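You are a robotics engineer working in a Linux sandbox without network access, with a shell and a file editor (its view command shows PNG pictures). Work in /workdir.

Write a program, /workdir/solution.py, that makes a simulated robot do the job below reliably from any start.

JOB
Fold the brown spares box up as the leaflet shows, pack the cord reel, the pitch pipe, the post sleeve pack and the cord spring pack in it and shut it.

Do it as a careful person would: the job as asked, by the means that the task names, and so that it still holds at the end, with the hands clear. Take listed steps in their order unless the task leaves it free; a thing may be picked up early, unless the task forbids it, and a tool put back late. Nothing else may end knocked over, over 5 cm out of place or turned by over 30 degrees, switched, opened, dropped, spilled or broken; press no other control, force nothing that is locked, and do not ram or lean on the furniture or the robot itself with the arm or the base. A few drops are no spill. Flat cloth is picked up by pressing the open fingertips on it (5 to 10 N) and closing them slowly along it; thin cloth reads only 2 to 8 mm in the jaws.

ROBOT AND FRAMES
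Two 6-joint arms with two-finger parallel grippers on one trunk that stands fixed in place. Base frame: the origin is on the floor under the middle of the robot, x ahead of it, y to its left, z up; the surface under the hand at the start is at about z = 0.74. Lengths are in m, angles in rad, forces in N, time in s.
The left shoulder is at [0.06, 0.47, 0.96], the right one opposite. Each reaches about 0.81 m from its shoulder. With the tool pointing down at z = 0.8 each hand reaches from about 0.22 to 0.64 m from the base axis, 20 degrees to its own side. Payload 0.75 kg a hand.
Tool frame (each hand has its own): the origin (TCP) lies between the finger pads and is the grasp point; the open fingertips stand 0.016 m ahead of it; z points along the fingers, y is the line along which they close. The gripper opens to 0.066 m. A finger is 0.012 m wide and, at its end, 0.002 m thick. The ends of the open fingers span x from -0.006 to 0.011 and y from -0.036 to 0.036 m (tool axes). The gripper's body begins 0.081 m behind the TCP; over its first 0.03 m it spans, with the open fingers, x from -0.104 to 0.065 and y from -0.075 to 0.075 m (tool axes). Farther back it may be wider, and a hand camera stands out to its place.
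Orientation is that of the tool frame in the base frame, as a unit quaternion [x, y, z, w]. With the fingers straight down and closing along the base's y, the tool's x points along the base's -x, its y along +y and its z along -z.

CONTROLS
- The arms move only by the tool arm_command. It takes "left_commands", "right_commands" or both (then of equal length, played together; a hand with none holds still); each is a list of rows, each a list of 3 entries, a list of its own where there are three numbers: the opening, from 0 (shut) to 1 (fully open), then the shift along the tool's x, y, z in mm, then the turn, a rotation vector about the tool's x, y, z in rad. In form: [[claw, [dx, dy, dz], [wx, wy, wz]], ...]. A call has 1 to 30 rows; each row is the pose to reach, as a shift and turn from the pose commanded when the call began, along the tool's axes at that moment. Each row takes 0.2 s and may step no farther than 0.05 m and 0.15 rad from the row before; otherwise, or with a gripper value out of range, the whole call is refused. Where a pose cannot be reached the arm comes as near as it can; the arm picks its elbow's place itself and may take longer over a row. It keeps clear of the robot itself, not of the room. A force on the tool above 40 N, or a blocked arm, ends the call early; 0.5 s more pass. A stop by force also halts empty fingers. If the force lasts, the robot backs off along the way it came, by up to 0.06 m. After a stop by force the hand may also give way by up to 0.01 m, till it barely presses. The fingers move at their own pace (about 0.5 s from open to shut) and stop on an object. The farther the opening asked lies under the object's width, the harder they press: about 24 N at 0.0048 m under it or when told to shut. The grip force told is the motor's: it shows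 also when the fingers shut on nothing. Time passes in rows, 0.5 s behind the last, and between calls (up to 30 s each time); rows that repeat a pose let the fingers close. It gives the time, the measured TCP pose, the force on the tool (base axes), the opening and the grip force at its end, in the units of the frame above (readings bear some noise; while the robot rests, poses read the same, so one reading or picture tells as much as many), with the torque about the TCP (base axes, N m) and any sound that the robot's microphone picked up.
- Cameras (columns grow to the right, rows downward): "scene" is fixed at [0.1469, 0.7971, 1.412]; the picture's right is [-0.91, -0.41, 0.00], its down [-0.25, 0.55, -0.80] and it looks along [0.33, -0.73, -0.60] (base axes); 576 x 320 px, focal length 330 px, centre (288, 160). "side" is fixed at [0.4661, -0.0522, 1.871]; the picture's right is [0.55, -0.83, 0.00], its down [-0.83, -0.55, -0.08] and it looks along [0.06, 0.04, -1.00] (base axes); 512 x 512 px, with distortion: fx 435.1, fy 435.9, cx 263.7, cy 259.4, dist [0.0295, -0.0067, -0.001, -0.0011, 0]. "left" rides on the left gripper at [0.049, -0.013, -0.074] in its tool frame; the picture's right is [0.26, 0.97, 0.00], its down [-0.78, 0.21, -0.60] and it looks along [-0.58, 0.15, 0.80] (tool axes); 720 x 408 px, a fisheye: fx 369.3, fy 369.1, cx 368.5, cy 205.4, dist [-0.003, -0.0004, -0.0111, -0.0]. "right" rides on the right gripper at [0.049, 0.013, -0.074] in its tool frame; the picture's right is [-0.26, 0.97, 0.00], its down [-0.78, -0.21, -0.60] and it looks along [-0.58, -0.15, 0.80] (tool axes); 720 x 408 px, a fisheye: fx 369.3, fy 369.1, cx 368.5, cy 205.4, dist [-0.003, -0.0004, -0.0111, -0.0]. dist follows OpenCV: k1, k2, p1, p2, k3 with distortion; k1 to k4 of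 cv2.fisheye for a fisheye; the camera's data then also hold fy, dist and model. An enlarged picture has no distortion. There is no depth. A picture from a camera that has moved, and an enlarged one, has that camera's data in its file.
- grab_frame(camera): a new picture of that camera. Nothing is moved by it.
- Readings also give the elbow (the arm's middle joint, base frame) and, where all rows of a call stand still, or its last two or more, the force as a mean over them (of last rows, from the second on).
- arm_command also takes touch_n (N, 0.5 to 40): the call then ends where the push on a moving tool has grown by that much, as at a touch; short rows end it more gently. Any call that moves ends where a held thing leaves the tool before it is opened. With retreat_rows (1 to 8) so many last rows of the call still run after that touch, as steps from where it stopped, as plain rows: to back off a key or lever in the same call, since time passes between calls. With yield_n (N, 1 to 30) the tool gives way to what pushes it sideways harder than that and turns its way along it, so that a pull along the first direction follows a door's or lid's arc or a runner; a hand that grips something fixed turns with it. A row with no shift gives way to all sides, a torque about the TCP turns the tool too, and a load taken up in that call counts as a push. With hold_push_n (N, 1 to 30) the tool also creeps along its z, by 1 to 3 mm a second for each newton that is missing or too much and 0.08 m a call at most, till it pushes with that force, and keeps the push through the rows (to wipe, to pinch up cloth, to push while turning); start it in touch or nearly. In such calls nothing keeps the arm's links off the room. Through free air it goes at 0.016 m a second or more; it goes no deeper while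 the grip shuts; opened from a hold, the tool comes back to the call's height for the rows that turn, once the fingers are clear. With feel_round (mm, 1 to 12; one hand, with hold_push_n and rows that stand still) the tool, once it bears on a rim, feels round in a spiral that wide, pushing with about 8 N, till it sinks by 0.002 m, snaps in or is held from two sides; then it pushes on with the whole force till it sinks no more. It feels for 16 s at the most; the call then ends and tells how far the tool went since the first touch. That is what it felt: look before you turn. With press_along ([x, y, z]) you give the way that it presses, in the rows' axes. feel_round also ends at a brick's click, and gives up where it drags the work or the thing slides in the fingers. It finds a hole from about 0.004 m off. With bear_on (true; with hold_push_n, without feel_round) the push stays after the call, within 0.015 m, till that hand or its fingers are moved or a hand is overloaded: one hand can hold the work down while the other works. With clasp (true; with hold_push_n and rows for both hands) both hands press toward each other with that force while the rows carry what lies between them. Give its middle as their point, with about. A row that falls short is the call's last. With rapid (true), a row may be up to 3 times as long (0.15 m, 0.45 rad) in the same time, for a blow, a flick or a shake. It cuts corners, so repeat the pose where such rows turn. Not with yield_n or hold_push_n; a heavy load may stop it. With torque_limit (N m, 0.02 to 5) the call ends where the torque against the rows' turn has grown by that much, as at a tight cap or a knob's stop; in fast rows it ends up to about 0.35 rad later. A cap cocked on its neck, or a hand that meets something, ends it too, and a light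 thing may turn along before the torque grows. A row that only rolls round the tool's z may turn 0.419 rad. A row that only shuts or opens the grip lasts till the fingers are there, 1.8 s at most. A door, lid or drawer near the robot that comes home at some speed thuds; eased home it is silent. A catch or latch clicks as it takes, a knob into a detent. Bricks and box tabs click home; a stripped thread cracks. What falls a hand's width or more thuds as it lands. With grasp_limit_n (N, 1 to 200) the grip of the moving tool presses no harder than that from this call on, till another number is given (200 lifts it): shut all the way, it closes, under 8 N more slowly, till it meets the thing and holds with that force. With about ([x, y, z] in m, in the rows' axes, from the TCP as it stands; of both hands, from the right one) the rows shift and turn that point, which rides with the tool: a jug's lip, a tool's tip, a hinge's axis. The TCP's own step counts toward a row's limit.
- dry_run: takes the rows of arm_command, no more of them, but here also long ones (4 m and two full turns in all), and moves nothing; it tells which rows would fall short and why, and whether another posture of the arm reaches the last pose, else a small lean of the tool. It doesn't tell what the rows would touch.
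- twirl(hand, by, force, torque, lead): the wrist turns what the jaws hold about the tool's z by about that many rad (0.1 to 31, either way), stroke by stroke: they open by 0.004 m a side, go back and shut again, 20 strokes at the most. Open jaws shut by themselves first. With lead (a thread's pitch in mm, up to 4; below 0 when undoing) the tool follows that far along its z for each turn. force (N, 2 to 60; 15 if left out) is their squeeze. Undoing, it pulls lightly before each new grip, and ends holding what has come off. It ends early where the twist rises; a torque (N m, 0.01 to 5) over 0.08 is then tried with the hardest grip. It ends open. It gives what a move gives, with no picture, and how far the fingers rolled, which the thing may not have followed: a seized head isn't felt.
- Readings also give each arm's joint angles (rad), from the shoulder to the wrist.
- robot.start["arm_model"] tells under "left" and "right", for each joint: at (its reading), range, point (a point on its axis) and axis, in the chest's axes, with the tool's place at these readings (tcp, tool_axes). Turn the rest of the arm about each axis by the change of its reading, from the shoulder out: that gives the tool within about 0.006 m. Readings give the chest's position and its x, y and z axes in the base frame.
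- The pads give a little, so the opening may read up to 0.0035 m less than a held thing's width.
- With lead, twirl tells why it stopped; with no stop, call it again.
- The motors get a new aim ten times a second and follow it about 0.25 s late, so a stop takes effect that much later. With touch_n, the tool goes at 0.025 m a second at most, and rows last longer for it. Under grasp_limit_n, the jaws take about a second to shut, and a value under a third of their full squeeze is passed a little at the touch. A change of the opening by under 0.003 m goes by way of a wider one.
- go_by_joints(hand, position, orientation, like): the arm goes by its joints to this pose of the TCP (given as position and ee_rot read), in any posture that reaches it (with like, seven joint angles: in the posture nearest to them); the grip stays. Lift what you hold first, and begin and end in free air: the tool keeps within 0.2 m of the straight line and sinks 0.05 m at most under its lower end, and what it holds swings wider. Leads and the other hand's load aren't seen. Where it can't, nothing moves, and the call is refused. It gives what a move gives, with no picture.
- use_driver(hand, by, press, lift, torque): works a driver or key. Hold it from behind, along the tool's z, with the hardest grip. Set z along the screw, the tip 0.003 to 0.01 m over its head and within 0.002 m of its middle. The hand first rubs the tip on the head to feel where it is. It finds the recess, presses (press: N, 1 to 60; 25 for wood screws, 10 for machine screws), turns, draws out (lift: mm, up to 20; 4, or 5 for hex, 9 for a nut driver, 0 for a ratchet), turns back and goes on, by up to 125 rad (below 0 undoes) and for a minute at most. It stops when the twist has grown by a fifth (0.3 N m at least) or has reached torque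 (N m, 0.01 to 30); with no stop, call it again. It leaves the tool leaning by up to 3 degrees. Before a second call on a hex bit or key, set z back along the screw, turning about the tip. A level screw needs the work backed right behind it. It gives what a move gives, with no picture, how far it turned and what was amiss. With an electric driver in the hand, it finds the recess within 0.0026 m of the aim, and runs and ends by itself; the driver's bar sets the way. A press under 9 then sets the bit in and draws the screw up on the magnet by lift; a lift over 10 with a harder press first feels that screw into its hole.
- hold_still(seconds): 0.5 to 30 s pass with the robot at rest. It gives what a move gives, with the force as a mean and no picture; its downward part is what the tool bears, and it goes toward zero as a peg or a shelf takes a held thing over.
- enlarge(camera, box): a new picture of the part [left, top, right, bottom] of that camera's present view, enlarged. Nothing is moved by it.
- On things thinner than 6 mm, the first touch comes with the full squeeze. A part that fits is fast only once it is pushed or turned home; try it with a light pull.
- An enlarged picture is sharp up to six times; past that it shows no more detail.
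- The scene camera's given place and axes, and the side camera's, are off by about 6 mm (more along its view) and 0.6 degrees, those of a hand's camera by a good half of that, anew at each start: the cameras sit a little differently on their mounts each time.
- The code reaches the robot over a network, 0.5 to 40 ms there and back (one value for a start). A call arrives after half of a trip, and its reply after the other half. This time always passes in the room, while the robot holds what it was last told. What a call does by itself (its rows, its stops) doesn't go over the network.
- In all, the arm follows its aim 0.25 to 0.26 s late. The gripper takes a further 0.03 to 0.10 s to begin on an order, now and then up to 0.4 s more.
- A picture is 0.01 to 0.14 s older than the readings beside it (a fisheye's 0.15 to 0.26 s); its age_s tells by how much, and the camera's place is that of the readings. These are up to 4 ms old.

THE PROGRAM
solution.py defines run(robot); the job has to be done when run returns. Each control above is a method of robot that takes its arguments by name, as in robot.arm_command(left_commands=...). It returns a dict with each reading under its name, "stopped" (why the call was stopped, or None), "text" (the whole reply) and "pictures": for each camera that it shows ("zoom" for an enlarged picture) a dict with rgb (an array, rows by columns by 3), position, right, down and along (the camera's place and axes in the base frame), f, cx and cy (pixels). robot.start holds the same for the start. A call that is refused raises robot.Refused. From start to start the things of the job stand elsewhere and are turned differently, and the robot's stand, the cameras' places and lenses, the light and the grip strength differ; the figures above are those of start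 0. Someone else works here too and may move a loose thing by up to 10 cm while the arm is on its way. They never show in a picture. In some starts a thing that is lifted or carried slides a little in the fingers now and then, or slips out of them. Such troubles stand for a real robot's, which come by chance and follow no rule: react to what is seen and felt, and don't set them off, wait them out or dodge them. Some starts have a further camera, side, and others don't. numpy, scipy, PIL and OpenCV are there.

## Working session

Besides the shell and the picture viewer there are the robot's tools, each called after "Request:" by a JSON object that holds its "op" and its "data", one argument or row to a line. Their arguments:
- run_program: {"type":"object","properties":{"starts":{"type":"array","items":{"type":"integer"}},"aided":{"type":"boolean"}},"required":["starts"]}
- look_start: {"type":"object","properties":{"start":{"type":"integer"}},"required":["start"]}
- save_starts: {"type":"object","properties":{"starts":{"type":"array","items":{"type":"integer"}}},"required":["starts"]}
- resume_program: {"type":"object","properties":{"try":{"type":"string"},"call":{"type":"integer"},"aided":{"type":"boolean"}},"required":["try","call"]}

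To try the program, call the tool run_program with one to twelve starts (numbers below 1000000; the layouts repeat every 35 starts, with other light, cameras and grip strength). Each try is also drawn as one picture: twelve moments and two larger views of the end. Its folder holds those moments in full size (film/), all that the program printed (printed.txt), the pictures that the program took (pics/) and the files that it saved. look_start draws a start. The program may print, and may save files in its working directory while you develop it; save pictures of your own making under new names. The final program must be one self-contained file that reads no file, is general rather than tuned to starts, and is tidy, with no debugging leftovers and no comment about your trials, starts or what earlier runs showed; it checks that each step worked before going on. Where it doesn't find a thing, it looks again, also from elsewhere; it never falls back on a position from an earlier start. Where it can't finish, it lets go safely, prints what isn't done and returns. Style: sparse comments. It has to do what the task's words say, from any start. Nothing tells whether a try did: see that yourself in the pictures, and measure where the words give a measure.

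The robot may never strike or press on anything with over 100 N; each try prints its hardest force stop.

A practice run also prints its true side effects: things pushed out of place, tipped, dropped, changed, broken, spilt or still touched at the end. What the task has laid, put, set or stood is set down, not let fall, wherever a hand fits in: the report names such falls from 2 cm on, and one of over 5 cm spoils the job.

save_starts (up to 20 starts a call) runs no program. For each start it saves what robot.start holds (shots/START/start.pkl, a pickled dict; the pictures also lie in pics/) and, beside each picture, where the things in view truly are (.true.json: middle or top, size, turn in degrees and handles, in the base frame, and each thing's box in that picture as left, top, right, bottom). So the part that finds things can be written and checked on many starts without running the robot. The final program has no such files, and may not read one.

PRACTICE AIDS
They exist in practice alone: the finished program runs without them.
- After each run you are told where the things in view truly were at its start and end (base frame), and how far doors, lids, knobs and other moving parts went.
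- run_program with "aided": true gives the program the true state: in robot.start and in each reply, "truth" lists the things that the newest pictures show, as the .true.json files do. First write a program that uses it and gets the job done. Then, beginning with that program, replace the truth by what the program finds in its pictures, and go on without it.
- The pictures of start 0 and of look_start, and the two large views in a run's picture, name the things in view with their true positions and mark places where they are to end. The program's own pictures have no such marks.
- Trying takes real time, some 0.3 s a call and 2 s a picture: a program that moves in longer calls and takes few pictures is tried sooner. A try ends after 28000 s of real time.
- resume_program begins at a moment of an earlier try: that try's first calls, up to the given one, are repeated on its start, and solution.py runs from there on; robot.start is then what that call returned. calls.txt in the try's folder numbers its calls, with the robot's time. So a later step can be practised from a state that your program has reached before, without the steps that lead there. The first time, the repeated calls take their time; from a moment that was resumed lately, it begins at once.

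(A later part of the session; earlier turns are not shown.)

```bash
cd /workdir; cat src/a_base.py src/b_arm.py
```

```text
import re
from copy import deepcopy
from functools import cached_property, partial
from itertools import product

import cv2
import numpy as np
from scipy.ndimage import map_coordinates
from scipy.spatial.distance import cdist
from scipy.spatial.transform import Rotation

A = np.array
MM = 1e-3
TABLE = 0.74
CARD = 0.003
X, Y, Z = np.eye(3)
rad = np.radians


class Failed(Exception):
    """A step that cannot go on as planned."""


class Stopped(Failed):
    """A move that the robot broke off."""


def unit(v):
    v = np.asarray(v, float)
    return v / np.linalg.norm(v)


def cross(a, b):
    return A([a[1] * b[2] - a[2] * b[1], a[2] * b[0] - a[0] * b[2], a[0] * b[1] - a[1] * b[0]])


def rot(v):
    return cv2.Rodrigues(np.asarray(v, float))[0]


def log_rot(R):
    return Rotation.from_matrix(R).as_rotvec()


def rot_y(a):
    c, s = np.cos(a), np.sin(a)
    return A([[c, 0, s], [0, 1, 0], [-s, 0, c]])


def rot_z(a):
    c, s = np.cos(a), np.sin(a)
    return A([[c, -s, 0], [s, c, 0], [0, 0, 1]])


def wrap(a):
    return (a + np.pi) % (2 * np.pi) - np.pi


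def bearing(way):
    return np.degrees(np.arctan2(way[1], way[0]))


def frame(z, y):
    z = unit(z)
    y = unit(np.asarray(y, float) - z * (z @ y))
    return np.column_stack([cross(y, z), y, z])


def leaning(heading, lean, roll=0.0):
    """Fingers lean towards a heading, from straight down (degrees)."""
    return rot_z(rad(heading)) @ rot_y(-rad(lean)) @ np.diag([-1.0, 1, -1]) @ rot_z(rad(roll))


# ---------------------------------------------------------------- arms

UPPER, FORE, HAND, ELBOW_BEND = 0.3059, 0.3, 0.1997, 0.1974
TIP = A([0.003, 0.0, 0.016])
Q_LOW = A([-3.0, -1.75, 0.45, -2.6, 0.2, -2.95])
Q_HIGH = A([3.0, 1.19, 3.0, 2.6, 2.15, 2.95])
STIFFNESS = A([150.0, 200.0, 200.0, 40.0, 60.0, 20.0])
FULL_OPEN = 0.066
PLATFORM = A([0.18, 0, 0.833])
# fingers, rail, both cameras and wrist, as spans in mm from the fingertips
BLOCKS = [((-15, 15), (-45, 45), (-75, -30)), ((-25, 22), (-75, 75), (-130, -97)), ((-107, -55), (-22, 22), (-145, -105)),
          ((27, 62), (-30, 30), (-125, -88)), ((-28, 25), (-30, 30), (-235, -130))]
BODY = A([p for block in BLOCKS for p in product(*(np.linspace(a, b, 2 + (b - a) // 30) for a, b in block))]) * MM


def off_platform(points):
    return np.hypot(*np.maximum(points - PLATFORM, 0).T[::2]).min()


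class Arm:
    """Poses are those of the shut fingertips, corrected by the calibration."""

    def __init__(self, name):
        self.name = name
        self.side = 1 if name == 'left' else -1
        self.shoulder = A([0.06, 0.47 * self.side, 0.96])
        self.home = A([0.46, 0.39 * self.side, TABLE])
        self.signs = A([-1, 1, 1, -1, 1, -1]) if name == 'left' else np.ones(6)
        self.errors = np.zeros(16)
        self.trim = np.zeros((2, 6))
        self.sight = True

    def chain(self, q):
        base = rot_z(q[0])
        elbow = self.shoulder + base @ rot_y(q[1] + ELBOW_BEND)[:, 2] * UPPER
        fore = base @ rot_y(q[1] + q[2])
        wrist = elbow + fore[:, 2] * FORE
        rolled = fore @ rot_z(q[3])
        R = rolled @ rot_y(q[4]) @ rot_z(q[5])
        points = [self.shoulder, self.shoulder, elbow, wrist, wrist, wrist]
        axes = [Z, base[:, 1], base[:, 1], fore[:, 2], rolled[:, 1], R[:, 2]]
        return wrist + R[:, 2] * HAND, R, points, axes

    def tip(self, q):
        p, R = self.chain(q)[:2]
        return p + R @ TIP, R

    def body(self, q):
        p, R = self.tip(q)
        return BODY @ R.T + p

    def jacobian(self, q):
        p, R, points, axes = self.chain(q)
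        p = p + R @ TIP
        return A([[*cross(a, p - o), *a] for o, a in zip(points, axes)]).T

    def solve(self, p, R):
        """Joints for a pose, with the wrist bent downward; None if there are none."""
        w = p - R @ (TIP + Z * HAND) - self.shoulder
        r = np.hypot(w[0], w[1])
        c = (r * r + w[2] ** 2 - UPPER ** 2 - FORE ** 2) / (2 * UPPER * FORE)
        if abs(c) > 1:
            return None
        bend = np.arccos(c)
        q0 = np.arctan2(w[1], w[0])
        q1 = np.arctan2(r, w[2]) - np.arctan2(FORE * np.sin(bend), UPPER + FORE * c) - ELBOW_BEND
        q2 = bend + ELBOW_BEND
        M = (rot_z(q0) @ rot_y(q1 + q2)).T @ R
        q = A([q0, q1, q2, np.arctan2(M[1, 2], M[0, 2]), np.arccos(min(M[2, 2], 1)), np.arctan2(M[2, 1], -M[2, 0])])
        return q if np.all(q > Q_LOW) and np.all(q < Q_HIGH) else None

    def easy(self, p, R):
        """Joints for a pose that keeps off the limits and off the robot's platform; else None."""
        q = self.solve(p, R)
        return q if q is not None and q[2] > 0.55 and abs(q[5]) < 2.8 and off_platform(self.body(q)) > 0.017 else None

    def joints_at(self, p, R, near):
        q = near.copy()
        for _ in range(3):
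            at, turn = self.tip(q)
            J = self.jacobian(q) * A([1, 1, 1, 0.2, 0.2, 0.2])[:, None]
            miss = np.r_[p - at, 0.2 * log_rot(R @ turn.T)]
            q += np.linalg.solve(J.T @ J + 1e-4 * np.eye(6), J.T @ miss)
        return q

    def load(self, q):
        _, R, points, axes = self.chain(q)
        elbow, wrist = points[2], points[3]
        masses = [(elbow, 0.8), ((elbow + wrist) / 2, 0.9), (wrist, 0.3), (wrist + R @ [-0.015, 0, 0.1], 0.7)]
        return A([sum(-9.81 * m * cross(at - points[j], Z) @ axes[j] for at, m in masses[first:])
                  for j, first in ((1, 0), (2, 1), (3, 3), (4, 3))]) - [7, 3.5, 0, 0]

    def offset(self, q, errors=None, load=None):
        errors = self.errors if errors is None else errors
        d = errors[:6].copy()
        d[1:5] += errors[6:10] * (self.load(q) if load is None else load)
        return d

    @staticmethod
    def slack(load):
        """How far the joints sag behind their aim, and how far friction holds them back either way."""
        sag = np.r_[0, load * [2.24, 1.56, 11.7, 2.0] + [19.0, 5.8, 0, 0], 0]
        return sag * 1e-3, A([2.8, 17.3 + load[0], 8.6, 3.2, 5.2, 3.0]) * 1e-3

    def read(self, reply):
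        R = Rotation.from_quat(reply[self.name + '_ee_rot']).as_matrix()
        p = A(reply[self.name + '_position'])
        near = A(reply[self.name + '_joint angles'])[[0, 1, 3, 4, 5, 6]] * self.signs
        self.motors = self.joints_at(p + R @ TIP, R, near)
        self.width = reply[self.name + '_grip_width']
        self.squeeze = reply.get(self.name + '_finger_force', 0)
        self.felt = A(reply[self.name + '_contact_force'])

    @property
    def q(self):
        return self.motors + self.offset(self.motors)

    @property
    def pose(self):
        return self.tip(self.q)

    def within_reach(self, p, R):
        """The place itself, or the nearest at that height that the arm reaches."""
        places = p + np.outer(np.arange(0, 0.21, 0.02), unit((self.home - p) * [1, 1, 0]))
        return next((place for place in places if self.solve(place, R) is not None), p)

    def holding_pose(self):
        """The command that keeps the arm where it is; the robot goes on from it after a stop."""
        return self.chain(self.motors - 0.9 * self.slack(self.load(self.motors))[0])[:2]

    def rest_here(self):
        self.command, self.aim_q, self.aim = self.holding_pose(), self.q, self.pose
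        self.force, self.way = np.zeros(3), np.zeros(6)

    def correct(self, errors):
        self.aim_q = self.aim_q + self.offset(self.aim_q, errors) - self.offset(self.aim_q)
        self.aim, self.errors = self.tip(self.aim_q), errors

    def command_for(self, q, force):
        """Motor aim that brings the joints to q through friction, pressing with force."""
        step = q - self.aim_q
        self.way = np.clip(self.way + step / 0.002, -1, 1)
        self.aim_q = q
        load = self.load(q)
        (sag, play), (up, down) = self.slack(load), self.trim
        lead = (up + down) / 2 - sag + self.way * ((up - down) / 2 + play)
        press = self.jacobian(q)[:3].T @ force / STIFFNESS
        return self.chain(q - self.offset(q, load=load) + lead + press)[:2]


class Goal:
    def __init__(self, p=None, R=None, grip=None, force=None):
        self.p, self.R, self.grip, self.force = p, R, grip, force


class Rig:
    def __init__(self, robot):
        self.robot, self.clicks = robot, 0
        self.errors = {name: np.zeros(len(spread)) for name, spread in SPREADS.items()}
        self.scene = View(robot.start['pictures']['scene'], 'scene', None, self.errors['scene'])
        self.left, self.right = self.arms = Arm('left'), Arm('right')
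        for arm in self.arms:
            arm.read(robot.start)
            arm.grip = min(1.0, arm.width / FULL_OPEN)
            arm.rest_here()
        self.reset_commands()

    def call(self, name, **arguments):
        reply = getattr(self.robot, name)(**arguments)
        if 'left_position' in reply:
            for arm in self.arms:
                arm.read(reply)
        self.clicks += reply['text'].count('click')
        return reply

    def rows(self, paths, speed):
        """Cuts the straight pieces between goals into rows of equal number for all arms."""
        now = {a: (*a.aim, a.grip, a.force, a.aim_q) for a in paths}
        rows = {a: [] for a in paths}
        for k in range(max(map(len, paths.values()))):
            ends, n = {}, 1
            for a, path in paths.items():
                g = path[k] if k < len(path) else Goal()
                given = (g.p, g.R, g.grip, g.force)
                p, R, grip, force = (old if new is None else new for old, new in zip(now[a], given))
                turn = log_rot(now[a][1].T @ R)
                ends[a] = A(p, float), turn, grip, A(force, float)
                way = np.linalg.norm(p - now[a][0]) + np.linalg.norm(force - now[a][3]) * MM
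                n = max(n, way / (0.2 * speed), np.linalg.norm(turn) / min(0.13, 1.6 * speed))
            n = int(np.ceil(n))
            for a in paths:
                p0, R0, _, f0, _ = now[a]
                p, turn, grip, force = ends[a]
                for s in np.arange(1, n + 1) / n:
                    at, R = p0 + (p - p0) * s, R0 @ rot(turn * s)
                    q = a.solve(at, R)
                    if q is None:
                        raise Failed(f'the {a.name} hand does not reach {at.round(3)}')
                    now[a] = (at, R, grip, f0 + (force - f0) * s, q)
                    rows[a].append(now[a])
        return rows

    @staticmethod
    def small_steps(commands):
        steps = {a: [] for a in commands}
        last = {a: a.command for a in commands}
        for row in zip(*commands.values()):
            new = dict(zip(commands, row))
            turns = {a: log_rot(last[a][1].T @ new[a][1]) for a in new}
            n = int(np.ceil(max(max(np.linalg.norm(new[a][0] - last[a][0]) / 0.049,
                                    np.linalg.norm(turns[a]) / 0.148, 0.1) for a in new)))
            for a, (p, _, grip) in new.items():
                steps[a] += [(last[a][0] + (p - last[a][0]) * s, last[a][1] @ rot(turns[a] * s), grip)
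                             for s in np.arange(1, n + 1) / n]
            last = new
        return steps

    def play(self, rows, carrying=False, **options):
        """Card that gives way under a finger does not end the move."""
        commands = {a: [(*a.command_for(q, force), grip) for _, _, grip, force, q in rows[a]] for a in rows}
        for a in rows:
            p, R, a.grip, a.force, _ = rows[a][-1]
            a.aim = p, R
        for _ in range(40):
            commands = self.small_steps(commands)
            total = len(next(iter(commands.values())))
            if not total:
                break
            done = int(np.ceil(total / np.ceil(total / 22)))
            arguments = {}
            for a, path in commands.items():
                p0, R0 = a.command
                arguments[a.name + '_commands'] = [[float(grip), (R0.T @ (p - p0) / MM).tolist(), log_rot(R0.T @ R).tolist()]
                                                   for p, R, grip in path[:done]]
                a.command = path[done - 1][:2]
            reply = self.call('arm_command', **arguments, **options)
            stopped = reply['stopped']
            if stopped and 'left the tool' in stopped and not carrying:
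                done = int(re.search(r'in row (\d+)', reply['text']).group(1)) - 1
                for a in self.arms:
                    commands.setdefault(a, [(*a.command, a.grip)] * total)
                    a.command = a.holding_pose()
            elif stopped or 'hand out of reach' in reply['text']:
                for a in self.arms:
                    a.rest_here()
                raise Stopped(stopped or 'a hand fell short')
            commands = {a: path[done:] for a, path in commands.items()}

    def move(self, paths, speed=0.15, wait=0, **options):
        rows = self.rows(paths, speed)
        for a in rows:
            rows[a] += rows[a][-1:] * wait
        self.play(rows, **options)

    def go(self, arm, p=None, R=None, grip=None, force=None, **options):
        self.move({arm: [Goal(p, R, grip, force)]}, **options)

    def swing(self, goals, wait=0):
        """In free air: goes to the goals by the joints. One hand waits if the two would come close."""
        steps = {}
        for a, g in goals.items():
            q = a.solve(g.p, g.R)
            if q is None:
                raise Failed(f'the {a.name} hand does not reach {g.p.round(3)}')
            n = max(np.linalg.norm(g.p - a.aim[0]) / 0.045, np.abs(q - a.aim_q).max() / 0.12, 1)
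            steps[a] = np.linspace(a.aim_q, q, int(np.ceil(n)) + 1)
            a.trim[:] = 0
        longest = max(map(len, steps.values()))

        def timed(late, delay):
            return {a: [s[np.clip(k - delay * (a is late), 0, len(s) - 1)] for k in range(1, longest + delay + wait)]
                    for a, s in steps.items()}

        def room(path):
            return min(0.04, *(cdist(*map(Arm.body, path, row)).min() for row in zip(*path.values())))

        path = timed(None, 0)
        if len(goals) > 1 and room(path) < 0.04:
            path = max([path] + [timed(a, delay) for delay in (longest // 2, longest) for a in goals], key=room)
        grips = {a: a.grip if g.grip is None else g.grip for a, g in goals.items()}
        self.play({a: [(*a.tip(q), grips[a], np.zeros(3), q) for q in path[a]] for a in goals})

    def rise(self, *arms, height=0.1):
        low = [a for a in arms if a.aim[0][2] < TABLE + height - 0.01]
        if low:
            self.move({a: [Goal(force=np.zeros(3)), Goal(a.within_reach(A([*a.aim[0][:2], TABLE + height]), a.aim[1]))] for a in low})

    def travel(self, goals, height=0.1):
        """Up, across and straight down to the goals."""
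        self.rise(*goals, height=height)
        self.swing({a: Goal(A([*g.p[:2], max(g.p[2], TABLE + height)]), g.R, g.grip) for a, g in goals.items()})
        self.move({a: [Goal(g.p)] for a, g in goals.items()})

    def settle(self, *arms, within=0.0012):
        """In free air: takes out what friction has left between aim and pose."""
        for _ in range(4):
            off = [a for a in arms if np.linalg.norm(a.pose[0] - a.aim[0]) > within]
            if not off:
                break
            for a in off:
                miss = a.aim_q - a.q
                miss /= max(1, np.abs(miss).max() / 0.014)
                stuck = np.abs(miss) > 0.0012
                a.trim += A([a.way > 0.9, a.way < -0.9]) * stuck * miss * 0.8
                a.way = np.where(stuck, np.sign(miss), a.way)
            self.move({a: [Goal()] for a in off}, wait=1)

    def lag(self, arm, way):
        return (arm.aim[0] - arm.pose[0]) @ way

    def make_up(self, arm, way, most=6):
        """Pushes on along way, by at most that many newtons, till the hand reads as far as it was aimed."""
        for _ in range(3):
            more = min(most, self.lag(arm, way) * 500)
            if more < 0.6:
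                break
            most -= more
            self.go(arm, force=arm.force + way * more, speed=0.03, wait=1)

    def let_go(self, height):
        """Opens what is shut on something, rises, and sets the commanded poses anew."""
        moves = [{a: [Goal(grip=min(1, a.width / FULL_OPEN + 0.25), force=0 * Z)] * 3} for a in self.arms if a.width > 0.0012]
        moves += [{a: [Goal(A([*a.aim[0][:2], z]), force=0 * Z)]} for a in sorted(self.arms, key=lambda a: -a.aim[0][2])
                  for z in np.arange(a.aim[0][2] + 0.05, TABLE + height + 0.05, 0.05)]
        for move in moves:
            try:
                self.move(move, speed=0.1)
            except Failed:
                continue
        self.reset_commands()

    def reset_commands(self):
        """Rows count from the last command, which is only known for sure after a move by the joints."""
        for a in self.arms:
            p, R = a.holding_pose()
            try:
                self.call('go_by_joints', hand=a.name, position=p.tolist(), orientation=Rotation.from_matrix(R).as_quat().tolist(),
                          like=np.insert(a.motors * a.signs, 2, 0).tolist())
            except self.robot.Refused:
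                continue
            a.rest_here()
            a.command = p, R

    def look(self, arm):
        picture = self.call('grab_frame', camera=arm.name)['pictures'][arm.name]
        return View(picture, arm.name, arm, arm.errors)

    def overview(self, points):
        """The part of the scene camera's picture that holds the points, enlarged."""
        uv, size = self.scene.project(points), self.scene.card.shape[::-1]
        low, high = np.clip(uv.min(0), 0, A(size) - 40), np.clip(uv.max(0), 40, size)
        picture = self.call('enlarge', camera='scene', box=[int(v) for v in (*low, *high)])['pictures']['zoom']
        return View(picture, 'scene', None, self.errors['scene'])

    def look_from(self, goals):
        self.swing(goals, wait=2)
        return [self.look(a) for a in goals]

    def sees(self, box, arms):
        return misfit([self.look(a) for a in arms], box, 0) < 0.06

    def holds(self, arm, least, most):
        return least < arm.width / MM < most


class Rehearsal(Rig):
    """Goes through moves without the robot; fails where an arm lacks reach or room."""

    def __init__(self, rig):
        self.left, self.right = self.arms = deepcopy(rig.arms)
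        self.clicks = rig.clicks

    def play(self, rows, **options):
        for a in rows:
            for *_, q in rows[a][::-2]:
                body = a.body(q)
                if off_platform(body) < 0.014 or np.max(body @ [1, 0, -0.45]) > 0.6 - 0.45 * TABLE:
                    raise Failed(f'the {a.name} hand has no room')
            p, R, a.grip, a.force, a.aim_q = rows[a][-1]
            a.aim = p, R

    def lag(self, arm, way):
        return 0

    def granted(self, *arguments, **options):
        return True

    settle = make_up = sees = holds = granted
```

```bash
cd /workdir; cat src/c_box.py src/f_pack.py; cat dev/devlib.py
```

```text
# ---------------------------------------------------------------- the box

def mirrored(half):
    return half + [(-x, y) for x, y in half[::-1]]


# parent, a point of the crease, the way out from it, and the outline, all in mm on the flat blank
PANELS = {
    'base': ('table', (-98, 0), (1, 0), mirrored([(96.5, -86.6), (96.5, 86.6)])),
    'front_wall': ('base', (0, -86.6), (0, -1), mirrored([(97.8, -137.5), (97.8, -86.6)])),
    'wall_top': ('front_wall', (0, -137.5), (0, -1), mirrored([(93.6, -144.3), (93.6, -137.5)])),
    'inner_wall': ('wall_top', (0, -144.3), (0, -1), mirrored([
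        (35.8, -193.3), (37.9, -196.1), (68.8, -196.1), (70.8, -193.3), (90.7, -193.3), (93.3, -144.3)])),
    'back_wall': ('base', (0, 86.6), (0, 1), mirrored([(96.5, 86.6), (96.2, 137.5)])),
    'lid': ('back_wall', (0, 137.5), (0, 1), mirrored([(92, 137.5), (92, 300.5)])),
    'flap': ('lid', (0, 300.5), (0, 1), mirrored([(86.6, 300.5), (75, 342.5)])),
}
SIDES = {1: 'far', -1: 'near'}
for _s, _name in SIDES.items():
    for _part, _parent, _crease, _out, _outline in (
            ('side', 'base', (96.5, 0), (1, 0), [(96.5, -83.3), (147.3, -83.3), (147.3, 83.3), (96.5, 83.3)]),
            ('front_ear', _name + '_side', (0, -83.3), (0, -1),
             [(99.7, -142.3), (135.4, -142.3), (145.3, -122.3), (145.3, -83.3), (99.7, -83.3)]),
            ('back_ear', _name + '_side', (0, 83.3), (0, 1),
             [(99.7, 83.3), (145.3, 83.3), (145.3, 121.5), (135.4, 141.2), (99.7, 141.2)]),
            ('wing', 'lid', (92, 0), (1, 0), [(92, 144), (100.1, 145.2), (109, 151.2), (117.2, 160.5), (126.1, 173.9),
                                              (134.5, 190.6), (134.5, 276.5), (92, 293.3)])):
        PANELS[f'{_name}_{_part}'] = (_parent, A(_crease) * [_s, 1], A(_out) * [_s, 1], (A(_outline) * [_s, 1])[::_s])
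LID_PARTS = ('back_wall', 'lid', 'flap', 'far_wing', 'near_wing')
INDEX = {name: k for k, name in enumerate(PANELS)}


def borders(step, phase):
    """Points along the borders of all panels: their panels, places and directions."""
    rows = []
    for k, (*_, outline) in enumerate(PANELS.values()):
        corners = A(outline, float)
        for a, b in zip(corners, np.roll(corners, -1, 0)):
            n = int(np.ceil(np.linalg.norm(b - a) / step - phase))
            rows += [(k, *(a + (b - a) * (i + phase) / n), 1.5, *unit(b - a), 0) for i in range(n)]
    rows = A(rows)
    return rows[:, 0].astype(int), rows[:, 1:4], rows[:, 4:]


CORNERS, EDGES = borders(50, 0), borders(6, 0.5)


class Box:
    """Box axes, in mm: x towards the side that starts far from the robot, y towards the lid, z up from the table.

    The state is x, y and yaw in the base frame, then the angle of each panel's crease in degrees."""

    def __init__(self, state, mirror=None):
        self.state = np.r_[state, np.zeros(3 + len(PANELS) - len(state))]
        self.pose = self.state[:3]
        self.mirror = mirror or (1 if np.cos(state[2]) > 0 else -1)

    def __getitem__(self, panel):
        return self.state[3 + INDEX[panel]]

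    @property
    def lid_turn(self):
        return self['back_wall'] + self['lid']

    def changed(self, by):
        return Box(self.state + by, self.mirror)

    def placed(self, pose):
        return Box(np.r_[pose, self.state[3:]], self.mirror)

    def bent(self, **angles):
        return Box([*self.pose, *(angles.get(name, self[name]) for name in PANELS)], self.mirror)

    def moved_to(self, x, y, turn):
        """At x, with y counted towards the front wall and the far side turned that way by turn."""
        yaw = (0 if self.mirror > 0 else np.pi) - self.mirror * rad(turn)
        return self.placed([x, -self.mirror * y, self.pose[2] + wrap(yaw - self.pose[2])])

    def along(self, x, y, z=0.0):
        return rot_z(self.pose[2]) @ [self.mirror * x, y, z]

    def at(self, x, y, z=0.0):
        return A([*self.pose[:2], TABLE]) + self.along(x, y, z) * MM

    def local(self, p):
        return (p - self.at(0, 0)) @ rot_z(self.pose[2]) * [self.mirror, 1, 1] / MM

    def leaning(self, heading, lean):
        return leaning(bearing(self.along(np.cos(rad(heading)), np.sin(rad(heading)))), lean)

    @cached_property
    def frames(self):
        """For each panel, the matrix and shift that take points of the flat blank to the base frame."""
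        frames = {'table': (rot_z(self.pose[2]) * [self.mirror, 1, 1] * MM, self.at(0, 0))}
        for name, (parent, crease, out, _) in PANELS.items():
            M, shift = frames[parent]
            turn, crease = rot(A([out[1], -out[0], 0]) * rad(self[name])), A([*crease, 1.5])
            frames[name] = M @ turn, shift + M @ (crease - turn @ crease)
        return [A([frames[name][k] for name in PANELS]) for k in (0, 1)]

    def points(self, panels, places):
        return np.einsum('...ij,...j->...i', self.frames[0][panels], places) + self.frames[1][panels]

    def on(self, panel, x, y, z=1.5):
        return self.points(INDEX[panel], A([x, y, z], float))

    def way(self, panel, x, y, z=0.0):
        return unit(self.frames[0][INDEX[panel]] @ [x, y, z])

    def outlines(self):
        return self.points(*CORNERS[:2])


def painted(outlines, shape):
    """The mask of all panels, from their outlines in pixels."""
    mask = np.zeros(shape, np.uint8)
    for corners in np.split(np.round(outlines * 16).astype(np.int32), np.flatnonzero(np.diff(CORNERS[0])) + 1):
        cv2.fillPoly(mask, [corners], 1, shift=4)
    return mask


# ---------------------------------------------------------------- packing

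OVER_THINGS, OVER_WALLS = 0.034, 0.064


def gripping(p, R):
    """Where the fingertips are when they hold a thing whose foot is at p."""
    return p + R[:, 2] * [1, 1, 0] * 0.007 + Z * (0.005 + 0.02 * abs(R[2, 1]))


def looking(p, R):
    return gripping(p, R) + R @ [0.018, 0, -0.085]


def carries(arm, R, route, turn):
    """Whether the arm follows the route without a jump, turning the thing on the first leg."""
    poses = [(route[0] + (route[1] - route[0]) * s, rot_z(turn * s) @ R) for s in np.linspace(0, 1, 9)]
    joints = [arm.easy(gripping(p, R), R) for p, R in poses + [(p, poses[-1][1]) for p in route[2:]]]
    return all(q is not None for q in joints) and np.abs(np.diff(joints, axis=0)).max() < 1


class Packer(Folder):
    """Picks the things up and sets them down. A grasp is the hand's orientation, which turns with the thing."""

    def __init__(self, robot):
        super().__init__(robot)
        self.items = [Item(*row) for row in ITEMS]

    def others(self, item):
        return [i for i in self.items if i is not item and i.p is not None]

    def grasps(self, arm, item, most=45):
        """The grasps that the arm reaches, each with its cost; the most upright and roomy first."""
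        tops = [i.corners(*i.p[:2], i.yaw)[1] for i in self.others(item)]
        card = self.box.points(*EDGES[:2])[::3]
        near = np.vstack([[Z * 9], card[card[:, 2] > TABLE + 0.01], *tops, *((c + np.roll(c, 1, 0)) / 2 for c in tops)])
        headings = range(0, 360, 20) if item.round else np.degrees(item.yaw) + A([0, 180])
        found = []
        for heading, lean, tilt in product(headings, range(-min(most, 30), most + 1, 5), (0, 6, -6, 12, -12)[:5 if most else 1]):
            R = leaning(heading, lean) @ rot(X * rad(tilt))
            q = arm.easy(gripping(item.p, R), R)
            if q is not None and all(arm.easy(p, R) is not None for p in (gripping(item.p + Z * 0.04, R), looking(item.p, R))):
                tips = [item.p + Z * 0.015 + R[:, 1] * s * (item.size[1] / 2 + 0.012) for s in (1, -1)]
                room = cdist(np.vstack([tips, arm.body(q)]), near).min()
                found.append((abs(lean) + 3 * abs(tilt) + 2 * abs(q[5]) + 1500 * max(0, 0.022 - room), R))
        return sorted(found, key=lambda grasp: grasp[0])

    def carry(self, item, plan):
        """plan() gives the arm, the grasp, the route of the thing's foot, and its turn about the vertical."""
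        rig, was = self.rig, item.p
        arm, R = plan()[:2]
        rig.rise(arm, height=0.12)
        if not item.find(rig.look_from({arm: Goal(looking(item.p, R), R, 1)})):
            item.p = None
            raise Failed(f'the {item.name} is not where it was')
        if np.linalg.norm(item.p - was) > 0.015:
            raise Failed(f'the {item.name} has moved')

        arm, R, route, turn = plan()
        at, opening = gripping(item.p, R), min(1, (item.size[1] + 0.017) / FULL_OPEN)
        rig.swing({arm: Goal(at - R[:, 2] * 0.06, R, opening)})
        rig.go(arm, at - R[:, 2] * 0.03)
        rig.settle(arm)
        if not item.lies_there(rig.look(arm)):
            raise Failed(f'the {item.name} has moved')
        rig.go(arm, at, speed=0.06)
        rig.go(arm, grip=0, wait=4)
        item.p, down = None, rot_z(turn) @ R
        self.check_grip(arm, item)
        rig.move({arm: [Goal(at + Z * 0.01), Goal(gripping(route[0], R))]}, speed=0.06, carrying=True)
        rig.move({arm: [Goal(gripping(p, down), down) for p in route[1:-1]]}, speed=0.12, carrying=True)
        rig.settle(arm, within=0.002)
        self.check_grip(arm, item)
        rig.go(arm, gripping(route[-1], down), force=-Z, speed=0.06, carrying=True, wait=1)
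        rig.make_up(arm, -Z, 3)
        self.check_grip(arm, item)
        rig.go(arm, grip=(item.size[1] + 0.009) / FULL_OPEN, force=0 * Z, wait=3)
        item.p, item.yaw = A([*route[-1][:2], TABLE]), item.yaw + turn
        rig.go(arm, arm.aim[0] - down[:, 2] * 0.03, speed=0.08)
        rig.rise(arm, height=0.12)

    def check_grip(self, arm, item):
        self.note_item(f'width {arm.width * 1000:.1f}', item)
        if not -0.006 < arm.width - item.size[1] < 0.003:
            raise Failed(f'the {item.name} is not between the jaws')

    def by_nearness(self, item):
        return sorted(self.rig.arms, key=lambda a: np.linalg.norm(a.shoulder - item.p))

    def upright(self, item, within):
        arm = self.by_nearness(item)[0]
        return np.linalg.norm((item.p - arm.shoulder)[:2]) < within and bool(self.grasps(arm, item, 0))

    def set_aside(self, item, room):
        """Sets it down on the nearest cell of room where a hand can take it from above."""
        def plan():
            arm = self.by_nearness(item)[0]
            reach = np.linalg.norm((GRID - arm.shoulder)[..., :2], axis=2)
            apart = [np.linalg.norm(GRID - i.p, axis=2) > 0.095 for i in self.others(item)]
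            spots = GRID[np.all([room, reach > 0.23, reach < 0.53, GRID[..., 1] * arm.side > 0, *apart], 0)]
            spots = spots[np.argsort(np.linalg.norm(spots - item.p, axis=1))]
            for (_, R), to in product(self.grasps(arm, item)[:3], spots[::20]):
                turn = wrap(rad(bearing(to - arm.shoulder) - bearing(item.p - arm.shoulder)))
                route = [item.p + Z * OVER_THINGS, to + Z * OVER_THINGS, to]
                if carries(arm, R, route, turn):
                    return arm, R, route, turn
            raise Failed(f'no place is found to set the {item.name} aside')
        if self.grasps(self.by_nearness(item)[0], item):
            self.carry(item, plan)
        else:
            self.draw_near(item)

    def draw_near(self, item):
        """Draws a thing that no grasp reaches towards the middle of the arm's range, under a fingertip."""
        rig, arm = self.rig, self.by_nearness(item)[0]
        top = item.p + Z * item.size[2]
        to = top + unit((arm.home - top) * [1, 1, 0]) * 0.06
        R, item.p = reaching(arm, [top, to]), None
        rig.travel({arm: Goal(standing(top + Z * 0.015, R), R, 0)}, height=0.12)
        rig.move({arm: [Goal(standing(top, R), force=-Z * 4), Goal(standing(to, R))]}, speed=0.05)
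        rig.rise(arm)

    def put_in(self, item):
        """Brings it in over a side, well in front of the wings, with the hand's large camera turned from the lid."""
        box = self.box

        def plan():
            taken = [i.p for i in self.others(item) if i.packed]
            slots = product((37, -37) if item.round else (46, -46), (31, -28))
            free = [slot for slot in slots if all(np.linalg.norm(box.at(*slot) - p) > 0.045 for p in taken)]
            across, side = box.along(1, 0) if item.round else box.along(0, 1), np.sign(box.local(item.p)[0])
            for arm in self.by_nearness(item):
                ways = [(cost, R, wrap(rad(bearing(across * s) - bearing(R[:, 1]))))
                        for cost, R in self.grasps(arm, item, 0) for s in (1, -1)]
                ways.sort(key=lambda way: way[0] + 4 * abs(way[2]))
                for (x, y), (_, R, turn) in product(sorted(free, key=lambda slot: -slot[0] * side), ways):
                    route = [item.p + Z * OVER_THINGS, box.at(side * 155, -25) + Z * OVER_THINGS]
                    route += [box.at(*spot) + Z * OVER_WALLS for spot in ((side * 155, -25), (x, -25), (x, y))] + [box.at(x, y, 3)]
                    if rot_z(turn) @ R[:, 0] @ box.along(0, 1) > -0.5 and carries(arm, R, route, turn):
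                        return arm, R, route, turn
            raise Failed(f'no hand takes the {item.name} to the box')
        self.carry(item, plan)


import glob,sys,pickle,time,os,traceback
SRC=os.environ.get('SRC','/workdir/src')
exec(compile(''.join(open(f).read() for f in sorted(glob.glob(SRC+'/*.py'))),'/tmp/all.py','exec'))
from scipy.spatial import cKDTree
np.set_printoptions(precision=4,suppress=True,linewidth=200)
OPT=dict(trust=False,pics=False,notes=True,stop=None,skip=0)
def r1(v,n=1): return str(np.round(A(v,float),n).tolist()).replace(',','')
class Spy:
    def __init__(s,robot,n=0): s.r=robot; s.start=robot.start; s.Refused=robot.Refused; s.n=n; s.truth={}; s.fresh=set(); s.clock=0; s.note(robot.start)
    def note(s,r):
        if r.get('truth'): s.fresh=set()
        for t in r.get('truth') or []:
            k=t['name'].replace('brown spares box ',''); s.truth[k]=t; s.fresh.add(k)
        for l in r.get('text','').split('\n'):
            if l and not(l.startswith(('left','right','clock','chest','taken','stops so far')) and 'short' not in l or 'times; it has' in l): print('   >>',s.n,l[:200])
        if 'clock' in r: s.clock=r['clock']
    def __getattr__(s,name):
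        def f(**k):
            s.n+=1; r=getattr(s.r,name)(**k); s.note(r); return r
        return f
LONG={'right side':'side','left side':'side','right front ear':'front_ear','left front ear':'front_ear','right back ear':'back_ear','left back ear':'back_ear','front wall':'front_wall','wall top':'wall_top','inner wall':'inner_wall','back wall':'back_wall','lid':'lid','lid flap':'flap','right lid wing':'wing','left lid wing':'wing'}
def short(n): return ''.join(w[0] for w in n.split('_')).upper() if '_' in n and n not in('front_wall','far_wing') else {'front_wall':'FRONT','far_wing':'FWG'}.get(n,n)
def true_angles(rig,mirror,fresh=True):
    out={}
    for k,t in rig.robot.truth.items():
        if k in LONG and(not fresh or k in rig.robot.fresh):
            pre=('far_' if(mirror>0)==k.startswith('right') else 'near_') if k.startswith(('left','right')) else ''
            out[pre+LONG[k]]=t['now']
    return out
def true_pose(rig):
    T=rig.robot.truth; t=T['brown spares box']; yaw=rad(t['yaw'])
    ks=[k for k in('lid flap','lid','back wall','front wall') if k in rig.robot.fresh and abs(T[k]['pivot'][2]-0.7415)<0.002]
    if ks:
        k=ks[0]; d=(A(T[k]['pivot'])-t['centre'])*(-1 if k=='front wall' else 1); y2=np.arctan2(d[1],d[0])-np.pi/2
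        if abs(wrap(y2-yaw))<rad(0.8): yaw+=np.clip(wrap(y2-yaw),-rad(0.5),rad(0.5))
    return A([*t['centre'][:2],yaw])
def aided(rig): return 'brown spares box' in getattr(rig.robot,'truth',{})
def pose_err(rig,box):
    e=box.pose-true_pose(rig); e[2]=wrap(e[2]); return e*[1000,1000,57.3]
def plain(v): return(v.name,{k:x for k,x in v.data.items()},None if v.arm is None else v.motors)
def unplain(p,errors,sight={}):
    arm=None
    if p[2] is not None:
        arm=Arm(p[0]); arm.motors=p[2]; m=sight.get(p[0],True); arm.sight=m is True or cv2.imdecode(m,0)>0
    return View(p[1],p[0],arm,errors[p[0]])
def dump(self,kind,views,**extra):
    rig=self.rig
    if aided(rig): extra.update(true=true_pose(rig),angles=true_angles(rig,self.box.mirror),old=true_angles(rig,self.box.mirror,False),items={n:rig.robot.truth.get(n) for n,_,_ in ITEMS})
    V=[(n,{**d,'rgb':cv2.imencode('.webp',d['rgb'],[cv2.IMWRITE_WEBP_QUALITY,101])[1]},m) for n,d,m in map(plain,views)]
    pickle.dump(dict(views=V,errors=rig.errors,state=self.box.state,mirror=self.box.mirror,todo=self.todo,sight={a.name:a.sight is True or cv2.imencode('.png',a.sight*np.uint8(255))[1] for a in rig.arms},**extra),open(f'{kind}_{rig.robot.n:04d}.pk','wb'))
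def load(path):
    d=pickle.load(open(path,'rb')); d['views']=[unplain((n,{**p,'rgb':cv2.imdecode(p['rgb'],1)},m),d['errors'],d.get('sight',{})) for n,p,m in d['views']]
    for v in d['views']:
        if v.arm and v.name in d.get('sight',{}): v.arm.sight=d['sight'][v.name] is True or cv2.imdecode(d['sight'][v.name],0)>0
    d['box']=Box(d['state'],d['mirror']); return d
def _note(self,tag,arm,cam='scene',pic=False,shape=None):
    if not OPT['notes'] or isinstance(self.rig,Rehearsal): return
    rig=self.rig; box=self.box; p=box.local(arm.pose[0]); e=p-box.local(arm.aim[0]); more=''
    if pic and OPT['pics']: rig.overview(arm.pose[0]+A(list(product(*[(-.09,.09)]*3))))
    elif cam and OPT['pics'] and aided(rig): rig.call('grab_frame',camera='scene')
    if OPT['pics'] and aided(rig) and(cam or pic): more=' '.join(f'{short(k)}={v:.0f}' for k,v in true_angles(rig,box.mirror).items() if abs(v-box[k])>2.5 or k in OPT.get("show",()))+' d'+r1(-pose_err(rig,box))
    print(f'    [{rig.robot.n}] {tag}: p',r1(p,0),'err',r1(e),'F',r1(box.local(box.at(0,0)+arm.felt*MM),0),'w %.1f N %.0f'%(arm.width*1000,arm.squeeze),more)
def _note_near(self,views):
    b,res=exactly(views,self.box); d=self.box.local(b.at(0,0))
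    print(f'    [{self.rig.robot.n}] near: misfit {misfit(views,self.box,0):.3f} shift',r1([*d[:2],np.degrees(b.pose[2]-self.box.pose[2])]),len(res))
    dump(self,'near',views)
def _note_cal(self,views,misses):
    rig=self.rig; print(f'  [{rig.robot.n}] cal n={len(misses)} med={np.median(misses):.2f}',r1(self.box.pose,3),'err '+r1(pose_err(rig,self.box)) if aided(rig) else '')
    for n,e in rig.errors.items(): print('     ',n,r1(e*1000,0))
    dump(self,'cal',views)
def _note_fit(self,views,loose,misses):
    rig=self.rig; b=self.box; T=true_angles(rig,b.mirror) if aided(rig) else {}
    names=[n for n in PANELS if n in loose or abs(T.get(n,b[n])-b[n])>5]
    print(f'  [{rig.robot.n}] t={rig.robot.clock:.0f} fit',r1([b.pose[0]*1000,b.pose[1]*1000,np.degrees(b.pose[2])]),'err '+r1(pose_err(rig,b)) if aided(rig) else '',' '.join(f'{short(n)}={b[n]:.0f}'+(f'({T[n]:.0f})' if n in T else '') for n in names),f'n={np.sum(misses<1.5)}/{len(misses)} mis={misfit(views,b):.3f}')
    dump(self,'fit',views,loose=loose,before=self.__dict__.get('before'))
    if OPT['trust'] and T:
        bad={n:a for n,a in T.items() if abs(a-b[n])>7 and n not in('wall_top','inner_wall')}
        if bad: print('     TRUTH used for',list(bad)); self.box=b.bent(**bad)
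        if np.abs(pose_err(rig,b)*[1,1,3]).max()>9: print('     TRUTH used for pose'); e=pose_err(rig,b)/[1000,1000,57.3]; self.box=self.box.placed(b.pose-e)
def _note_failed(self,f): print(f'  [{self.rig.robot.n}] FAILED:',f)
def _note_item(self,tag,item,yaw=None):
    T=getattr(self.rig.robot,'truth',{}).get(item.name); s=''
    if yaw is not None:
        s=r1(item.p[:2],3)
        if T: s+=' err '+r1([*(item.p-T['centre'])[:2]*1000,np.degrees(wrap(2*(item.yaw-rad(T['yaw'])))/2)*(not item.round)])+f" tilt {T['tilt']}"
    if yaw is not None or OPT['notes']: print(f'    [{self.rig.robot.n}] {tag}',s)
def _sees(self,box,arms):
    views=[self.look(a) for a in arms]; _note_near(self.job,views); return misfit(views,box,0)<0.06
Rig.sees=_sees
Folder.note=_note; Job.note_cal=_note_cal; Job.note_fit=_note_fit; Job.note_failed=_note_failed; Packer.note_item=_note_item
_settle,_find=Rig.settle,Item.find
def settle(self,*arms,**k):
    before=[(a.way.copy(),a.aim_q-a.q,np.linalg.norm(a.pose[0]-a.aim[0])) for a in arms]; _settle(self,*arms,**k)
    with open('settle.txt','a') as f:
        for a,(w,m,e) in zip(arms,before): print(self.robot.n,a.side,*np.round(np.r_[a.aim_q,w,m*1000,e*1000,np.linalg.norm(a.pose[0]-a.aim[0])*1000],2),file=f)
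def find(self,views):
    ok=_find(self,views); job=OPT.get('job')
    if job:
        if len(views)==1: dump(job,'item',views,item=self.name)
        if ok: job.note_item(f'{self.name} found ({self.score:.2f})',self,0)
        else: print('    ',self.name,'not found in',len(views),round(self.score,2))
    return ok
Rig.settle,Item.find=settle,find
class Halt(Exception): pass
def checkpoint(job,what):
    rig=job.rig; r=rig.robot
    w=watched(rig)
    if w: print('        ',w)
    print(f'[{r.n}] t={r.clock:.0f} real={time.time()-T0:.0f} {what}')
    if isinstance(r,Spy) and not isinstance(r.r,Fake):
        sc=rig.scene; rig.robot=None; rig.scene=plain(sc)
        pickle.dump((job,r.n,r.truth),open(f'state_{r.n:04d}.pkl','wb')); rig.robot=r; rig.scene=sc
    if OPT['stop'] and OPT['stop'] in what: raise Halt()
_repeat,_handle,_measure=Job.attempt,Job.handle,Job.measure
def repeat(self,what,action,*a,**k):
    def act():
        if not isinstance(self.rig,Rehearsal): checkpoint(self,what)
        action()
    return _repeat(self,what,act,*a,**k)
def handle(self,item,what,action,done):
    def act(): checkpoint(self,what); action()
    return _handle(self,item,what,act,done)
def measure(self,*a,**k):
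    self.before=self.box.state; return _measure(self,*a,**k)
Job.attempt,Job.handle,Job.measure=repeat,handle,measure
T0=time.time()
def resumed(robot):
    best=[]
    for f in sorted(glob.glob('/workdir/runs/*/state_*.pkl'),reverse=True):
        job,n,truth=pickle.load(open(f,'rb'))
        if sum(np.abs(a.chain(a.motors)[0]-robot.start[a.name+'_position']).sum() for a in job.rig.arms)<0.002 and abs(job.__dict__.get('clock',robot.start['clock'])-robot.start['clock'])<12:
            print('resumed',f); job.rig.robot=Spy(robot,n); job.rig.robot.truth={**truth,**job.rig.robot.truth}; job.rig.scene=unplain(job.rig.scene,job.rig.errors); return job
    raise RuntimeError('no state')
_cp=checkpoint
def checkpoint(job,what): job.clock=job.rig.robot.clock; _cp(job,what)
def dev_run(robot,**opt):
    OPT.update(opt); out=sys.stdout; sys.stdout=open('log.txt','w',buffering=1); end='done'
    job=resumed(robot) if robot.start['clock']>3 else Job(Spy(robot))
    OPT['job']=job.rig.job=job; parts=['begin','fold_tray','fold_lid','pack','shut']
    try:
        if OPT.get('first'): OPT['first'](job)
        for p in parts[parts.index(job.__dict__.get('part','begin')):]: job.part=p; getattr(job,p)()
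        checkpoint(job,'END')
    except Halt: end='halted'
    except (Failed,robot.Refused) as f: end=f'not done: {job.todo} ({f})'; traceback.print_exc(limit=-2,file=sys.stdout); job.rig.let_go(job.free_height())
    except Exception: end='crash'; traceback.print_exc(file=sys.stdout)
    print(end,f't={job.rig.robot.clock:.0f} real={time.time()-T0:.0f}'); print(end,file=out)

def _grid(x,y,z,step=14):
    ax=[np.linspace(a,b,max(2,int(np.ceil((b-a)/step))+1)) for a,b in(x,y,z)]
    P=np.stack(np.meshgrid(*ax,indexing='ij'),-1); m=np.ones(P.shape[:3],bool); m[1:-1,1:-1,1:-1]=False
    return P[m]*MM
DBODY=np.vstack([_grid((-25,22),(-75,75),(-130,-97)),_grid((-107,-55),(-22,22),(-145,-105)),_grid((-55,-25),(-15,15),(-150,-120)),_grid((27,62),(-30,30),(-125,-88)),_grid((-28,25),(-30,30),(-235,-130),20)])
def hand_cloud(arm,q,grip):
    p,R=arm.tip(q); o=grip*33; F=[]
    for d in(0,12,25,40,55,75,97):
        w=6+min(d,60)*0.3; t=2+min(d,75)*0.38
        for s in(-1,1):
            for x in(-w,0,w): F+=[(x,s*(o+d*0.08),-d),(x,s*(o+t),-d)]
    P=np.vstack([A(F)*MM,DBODY])@R.T+p
    pts=arm.chain(q)[2]; e,w=pts[2],pts[3]; ax=unit(w-e); u=unit(cross(ax,Z)); v=cross(ax,u)
    return np.vstack([P,A([e+(w-e)*s+0.035*(u*np.cos(a)+v*np.sin(a)) for s in np.linspace(0,1.08,12) for a in np.arange(6)*np.pi/3])])
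def _cloud():
    K,P=[],[]
    for k,(_,_,_,o) in enumerate(PANELS.values()):
        o=A(o,np.float32)
        for x in np.arange(o[:,0].min(),o[:,0].max()+6,6):
            for y in np.arange(o[:,1].min(),o[:,1].max()+6,6):
                if cv2.pointPolygonTest(o,(float(x),float(y)),True)>-1.5: K.append(k); P.append((x,y,1.5))
    return A(K),A(P)
CLOUD=_cloud()
def watched(rig):
    w=rig.__dict__.get('watch',{}); rig.watch={}
    return ' '.join(f'{k}={v*1000:.0f}' for k,v in w.items())
_play,_swing=Rig.play,Rig.swing
def _watched(self,rows,**k):
    w=self.__dict__.setdefault('watch',{}); job=self.__dict__.get('job')
    T=cKDTree(job.box.points(*CLOUD)) if self.__dict__.get('swinging') and job and job.box else None
    for i in range(len(next(iter(rows.values())))):
        C={a:hand_cloud(a,rows[a][i][4],rows[a][i][2]) if a in rows else hand_cloud(a,a.aim_q,a.grip) for a in self.arms}
        P=np.vstack(list(C.values()))
        for key,val in(('handsS' if self.__dict__.get('swinging') else 'hands',cKDTree(C[self.left]).query(C[self.right],distance_upper_bound=0.2)[0].min()),('plat',np.hypot(np.maximum(P[:,0]-0.18,0),np.maximum(P[:,2]-0.833,0)).min()),
                       ('-foot',-(P[:,0]-(P[:,2]-TABLE)*0.45)[np.abs(P[:,1])<0.4].max(initial=0)),('low',min(c[84:,2].min() for c in C.values())-TABLE),('elbow',min(rows[a][i][4][2] for a in rows)/10),('q4',min(rows[a][i][4][4] for a in rows)/10),
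                       ('box',min(T.query(C[a],distance_upper_bound=0.2)[0].min() for a in rows) if T else 9)):
            w[key]=min(w.get(key,0.999),val)
    return _play(self,rows,**k)
def _swung(self,*a,**k):
    self.swinging=True
    try: return _swing(self,*a,**k)
    finally: self.swinging=False
class Fake:
    Refused=RuntimeError
    def __init__(s,start):
        s.arms={n:Arm(n) for n in('left','right')}; s.cmd={}; s.g={}; s.n=0; s.t=0
        for n,a in s.arms.items(): s.cmd[n]=(A(start[n+'_position']),Rotation.from_quat(start[n+'_ee_rot']).as_matrix()); s.g[n]=1
        s.start={**s.reply(),'pictures':start['pictures']}
    def reply(s):
        r={'stopped':None,'text':'','clock':s.t}
        for n,a in s.arms.items():
            p,R=s.cmd[n]; q=a.solve(p+R@TIP,R)
            if q is None: q=s.__dict__[n]
            s.__dict__[n]=q; j=np.insert(q*a.signs,2,0)
            r.update({n+'_position':p,n+'_ee_rot':Rotation.from_matrix(R).as_quat(),n+'_joint angles':j,n+'_grip_width':max(0.003,s.g[n]*0.066) if abs(s.g[n]*66-39)>0.1 else 0.044,n+'_contact_force':[0,0,0]})
        return r
    def arm_command(s,**k):
        for n in s.arms:
            if n+'_commands' in k:
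                rows=k[n+'_commands']; g,d,w=rows[-1]; p,R=s.cmd[n]; s.cmd[n]=(p+R@A(d)*MM,R@rot(w)); s.g[n]=g
        s.t+=0.5+0.2*len(rows)
        return s.reply()
    def go_by_joints(s,**k): return s.reply()
def draw(v,box,e=None):
    im=v.data['rgb'][:,:,::-1].copy()
    for c in np.split(v.project(box.outlines()),np.flatnonzero(np.diff(CORNERS[0]))+1): cv2.polylines(im,[(c*16).astype(np.int32)],True,(255,255,0),1,cv2.LINE_AA,4)
    if e is not None:
        for p in e.uv: cv2.circle(im,(int(p[0]*16),int(p[1]*16)),24,(0,0,255),-1,cv2.LINE_AA,4)
    return im
def classes(v):
    cl=v.data['rgb'][:,:,::-1]//3; cl[v.pale]=255; cl[v.card]=(0,140,255); cl[v.table]=(0,120,0); return cl
```

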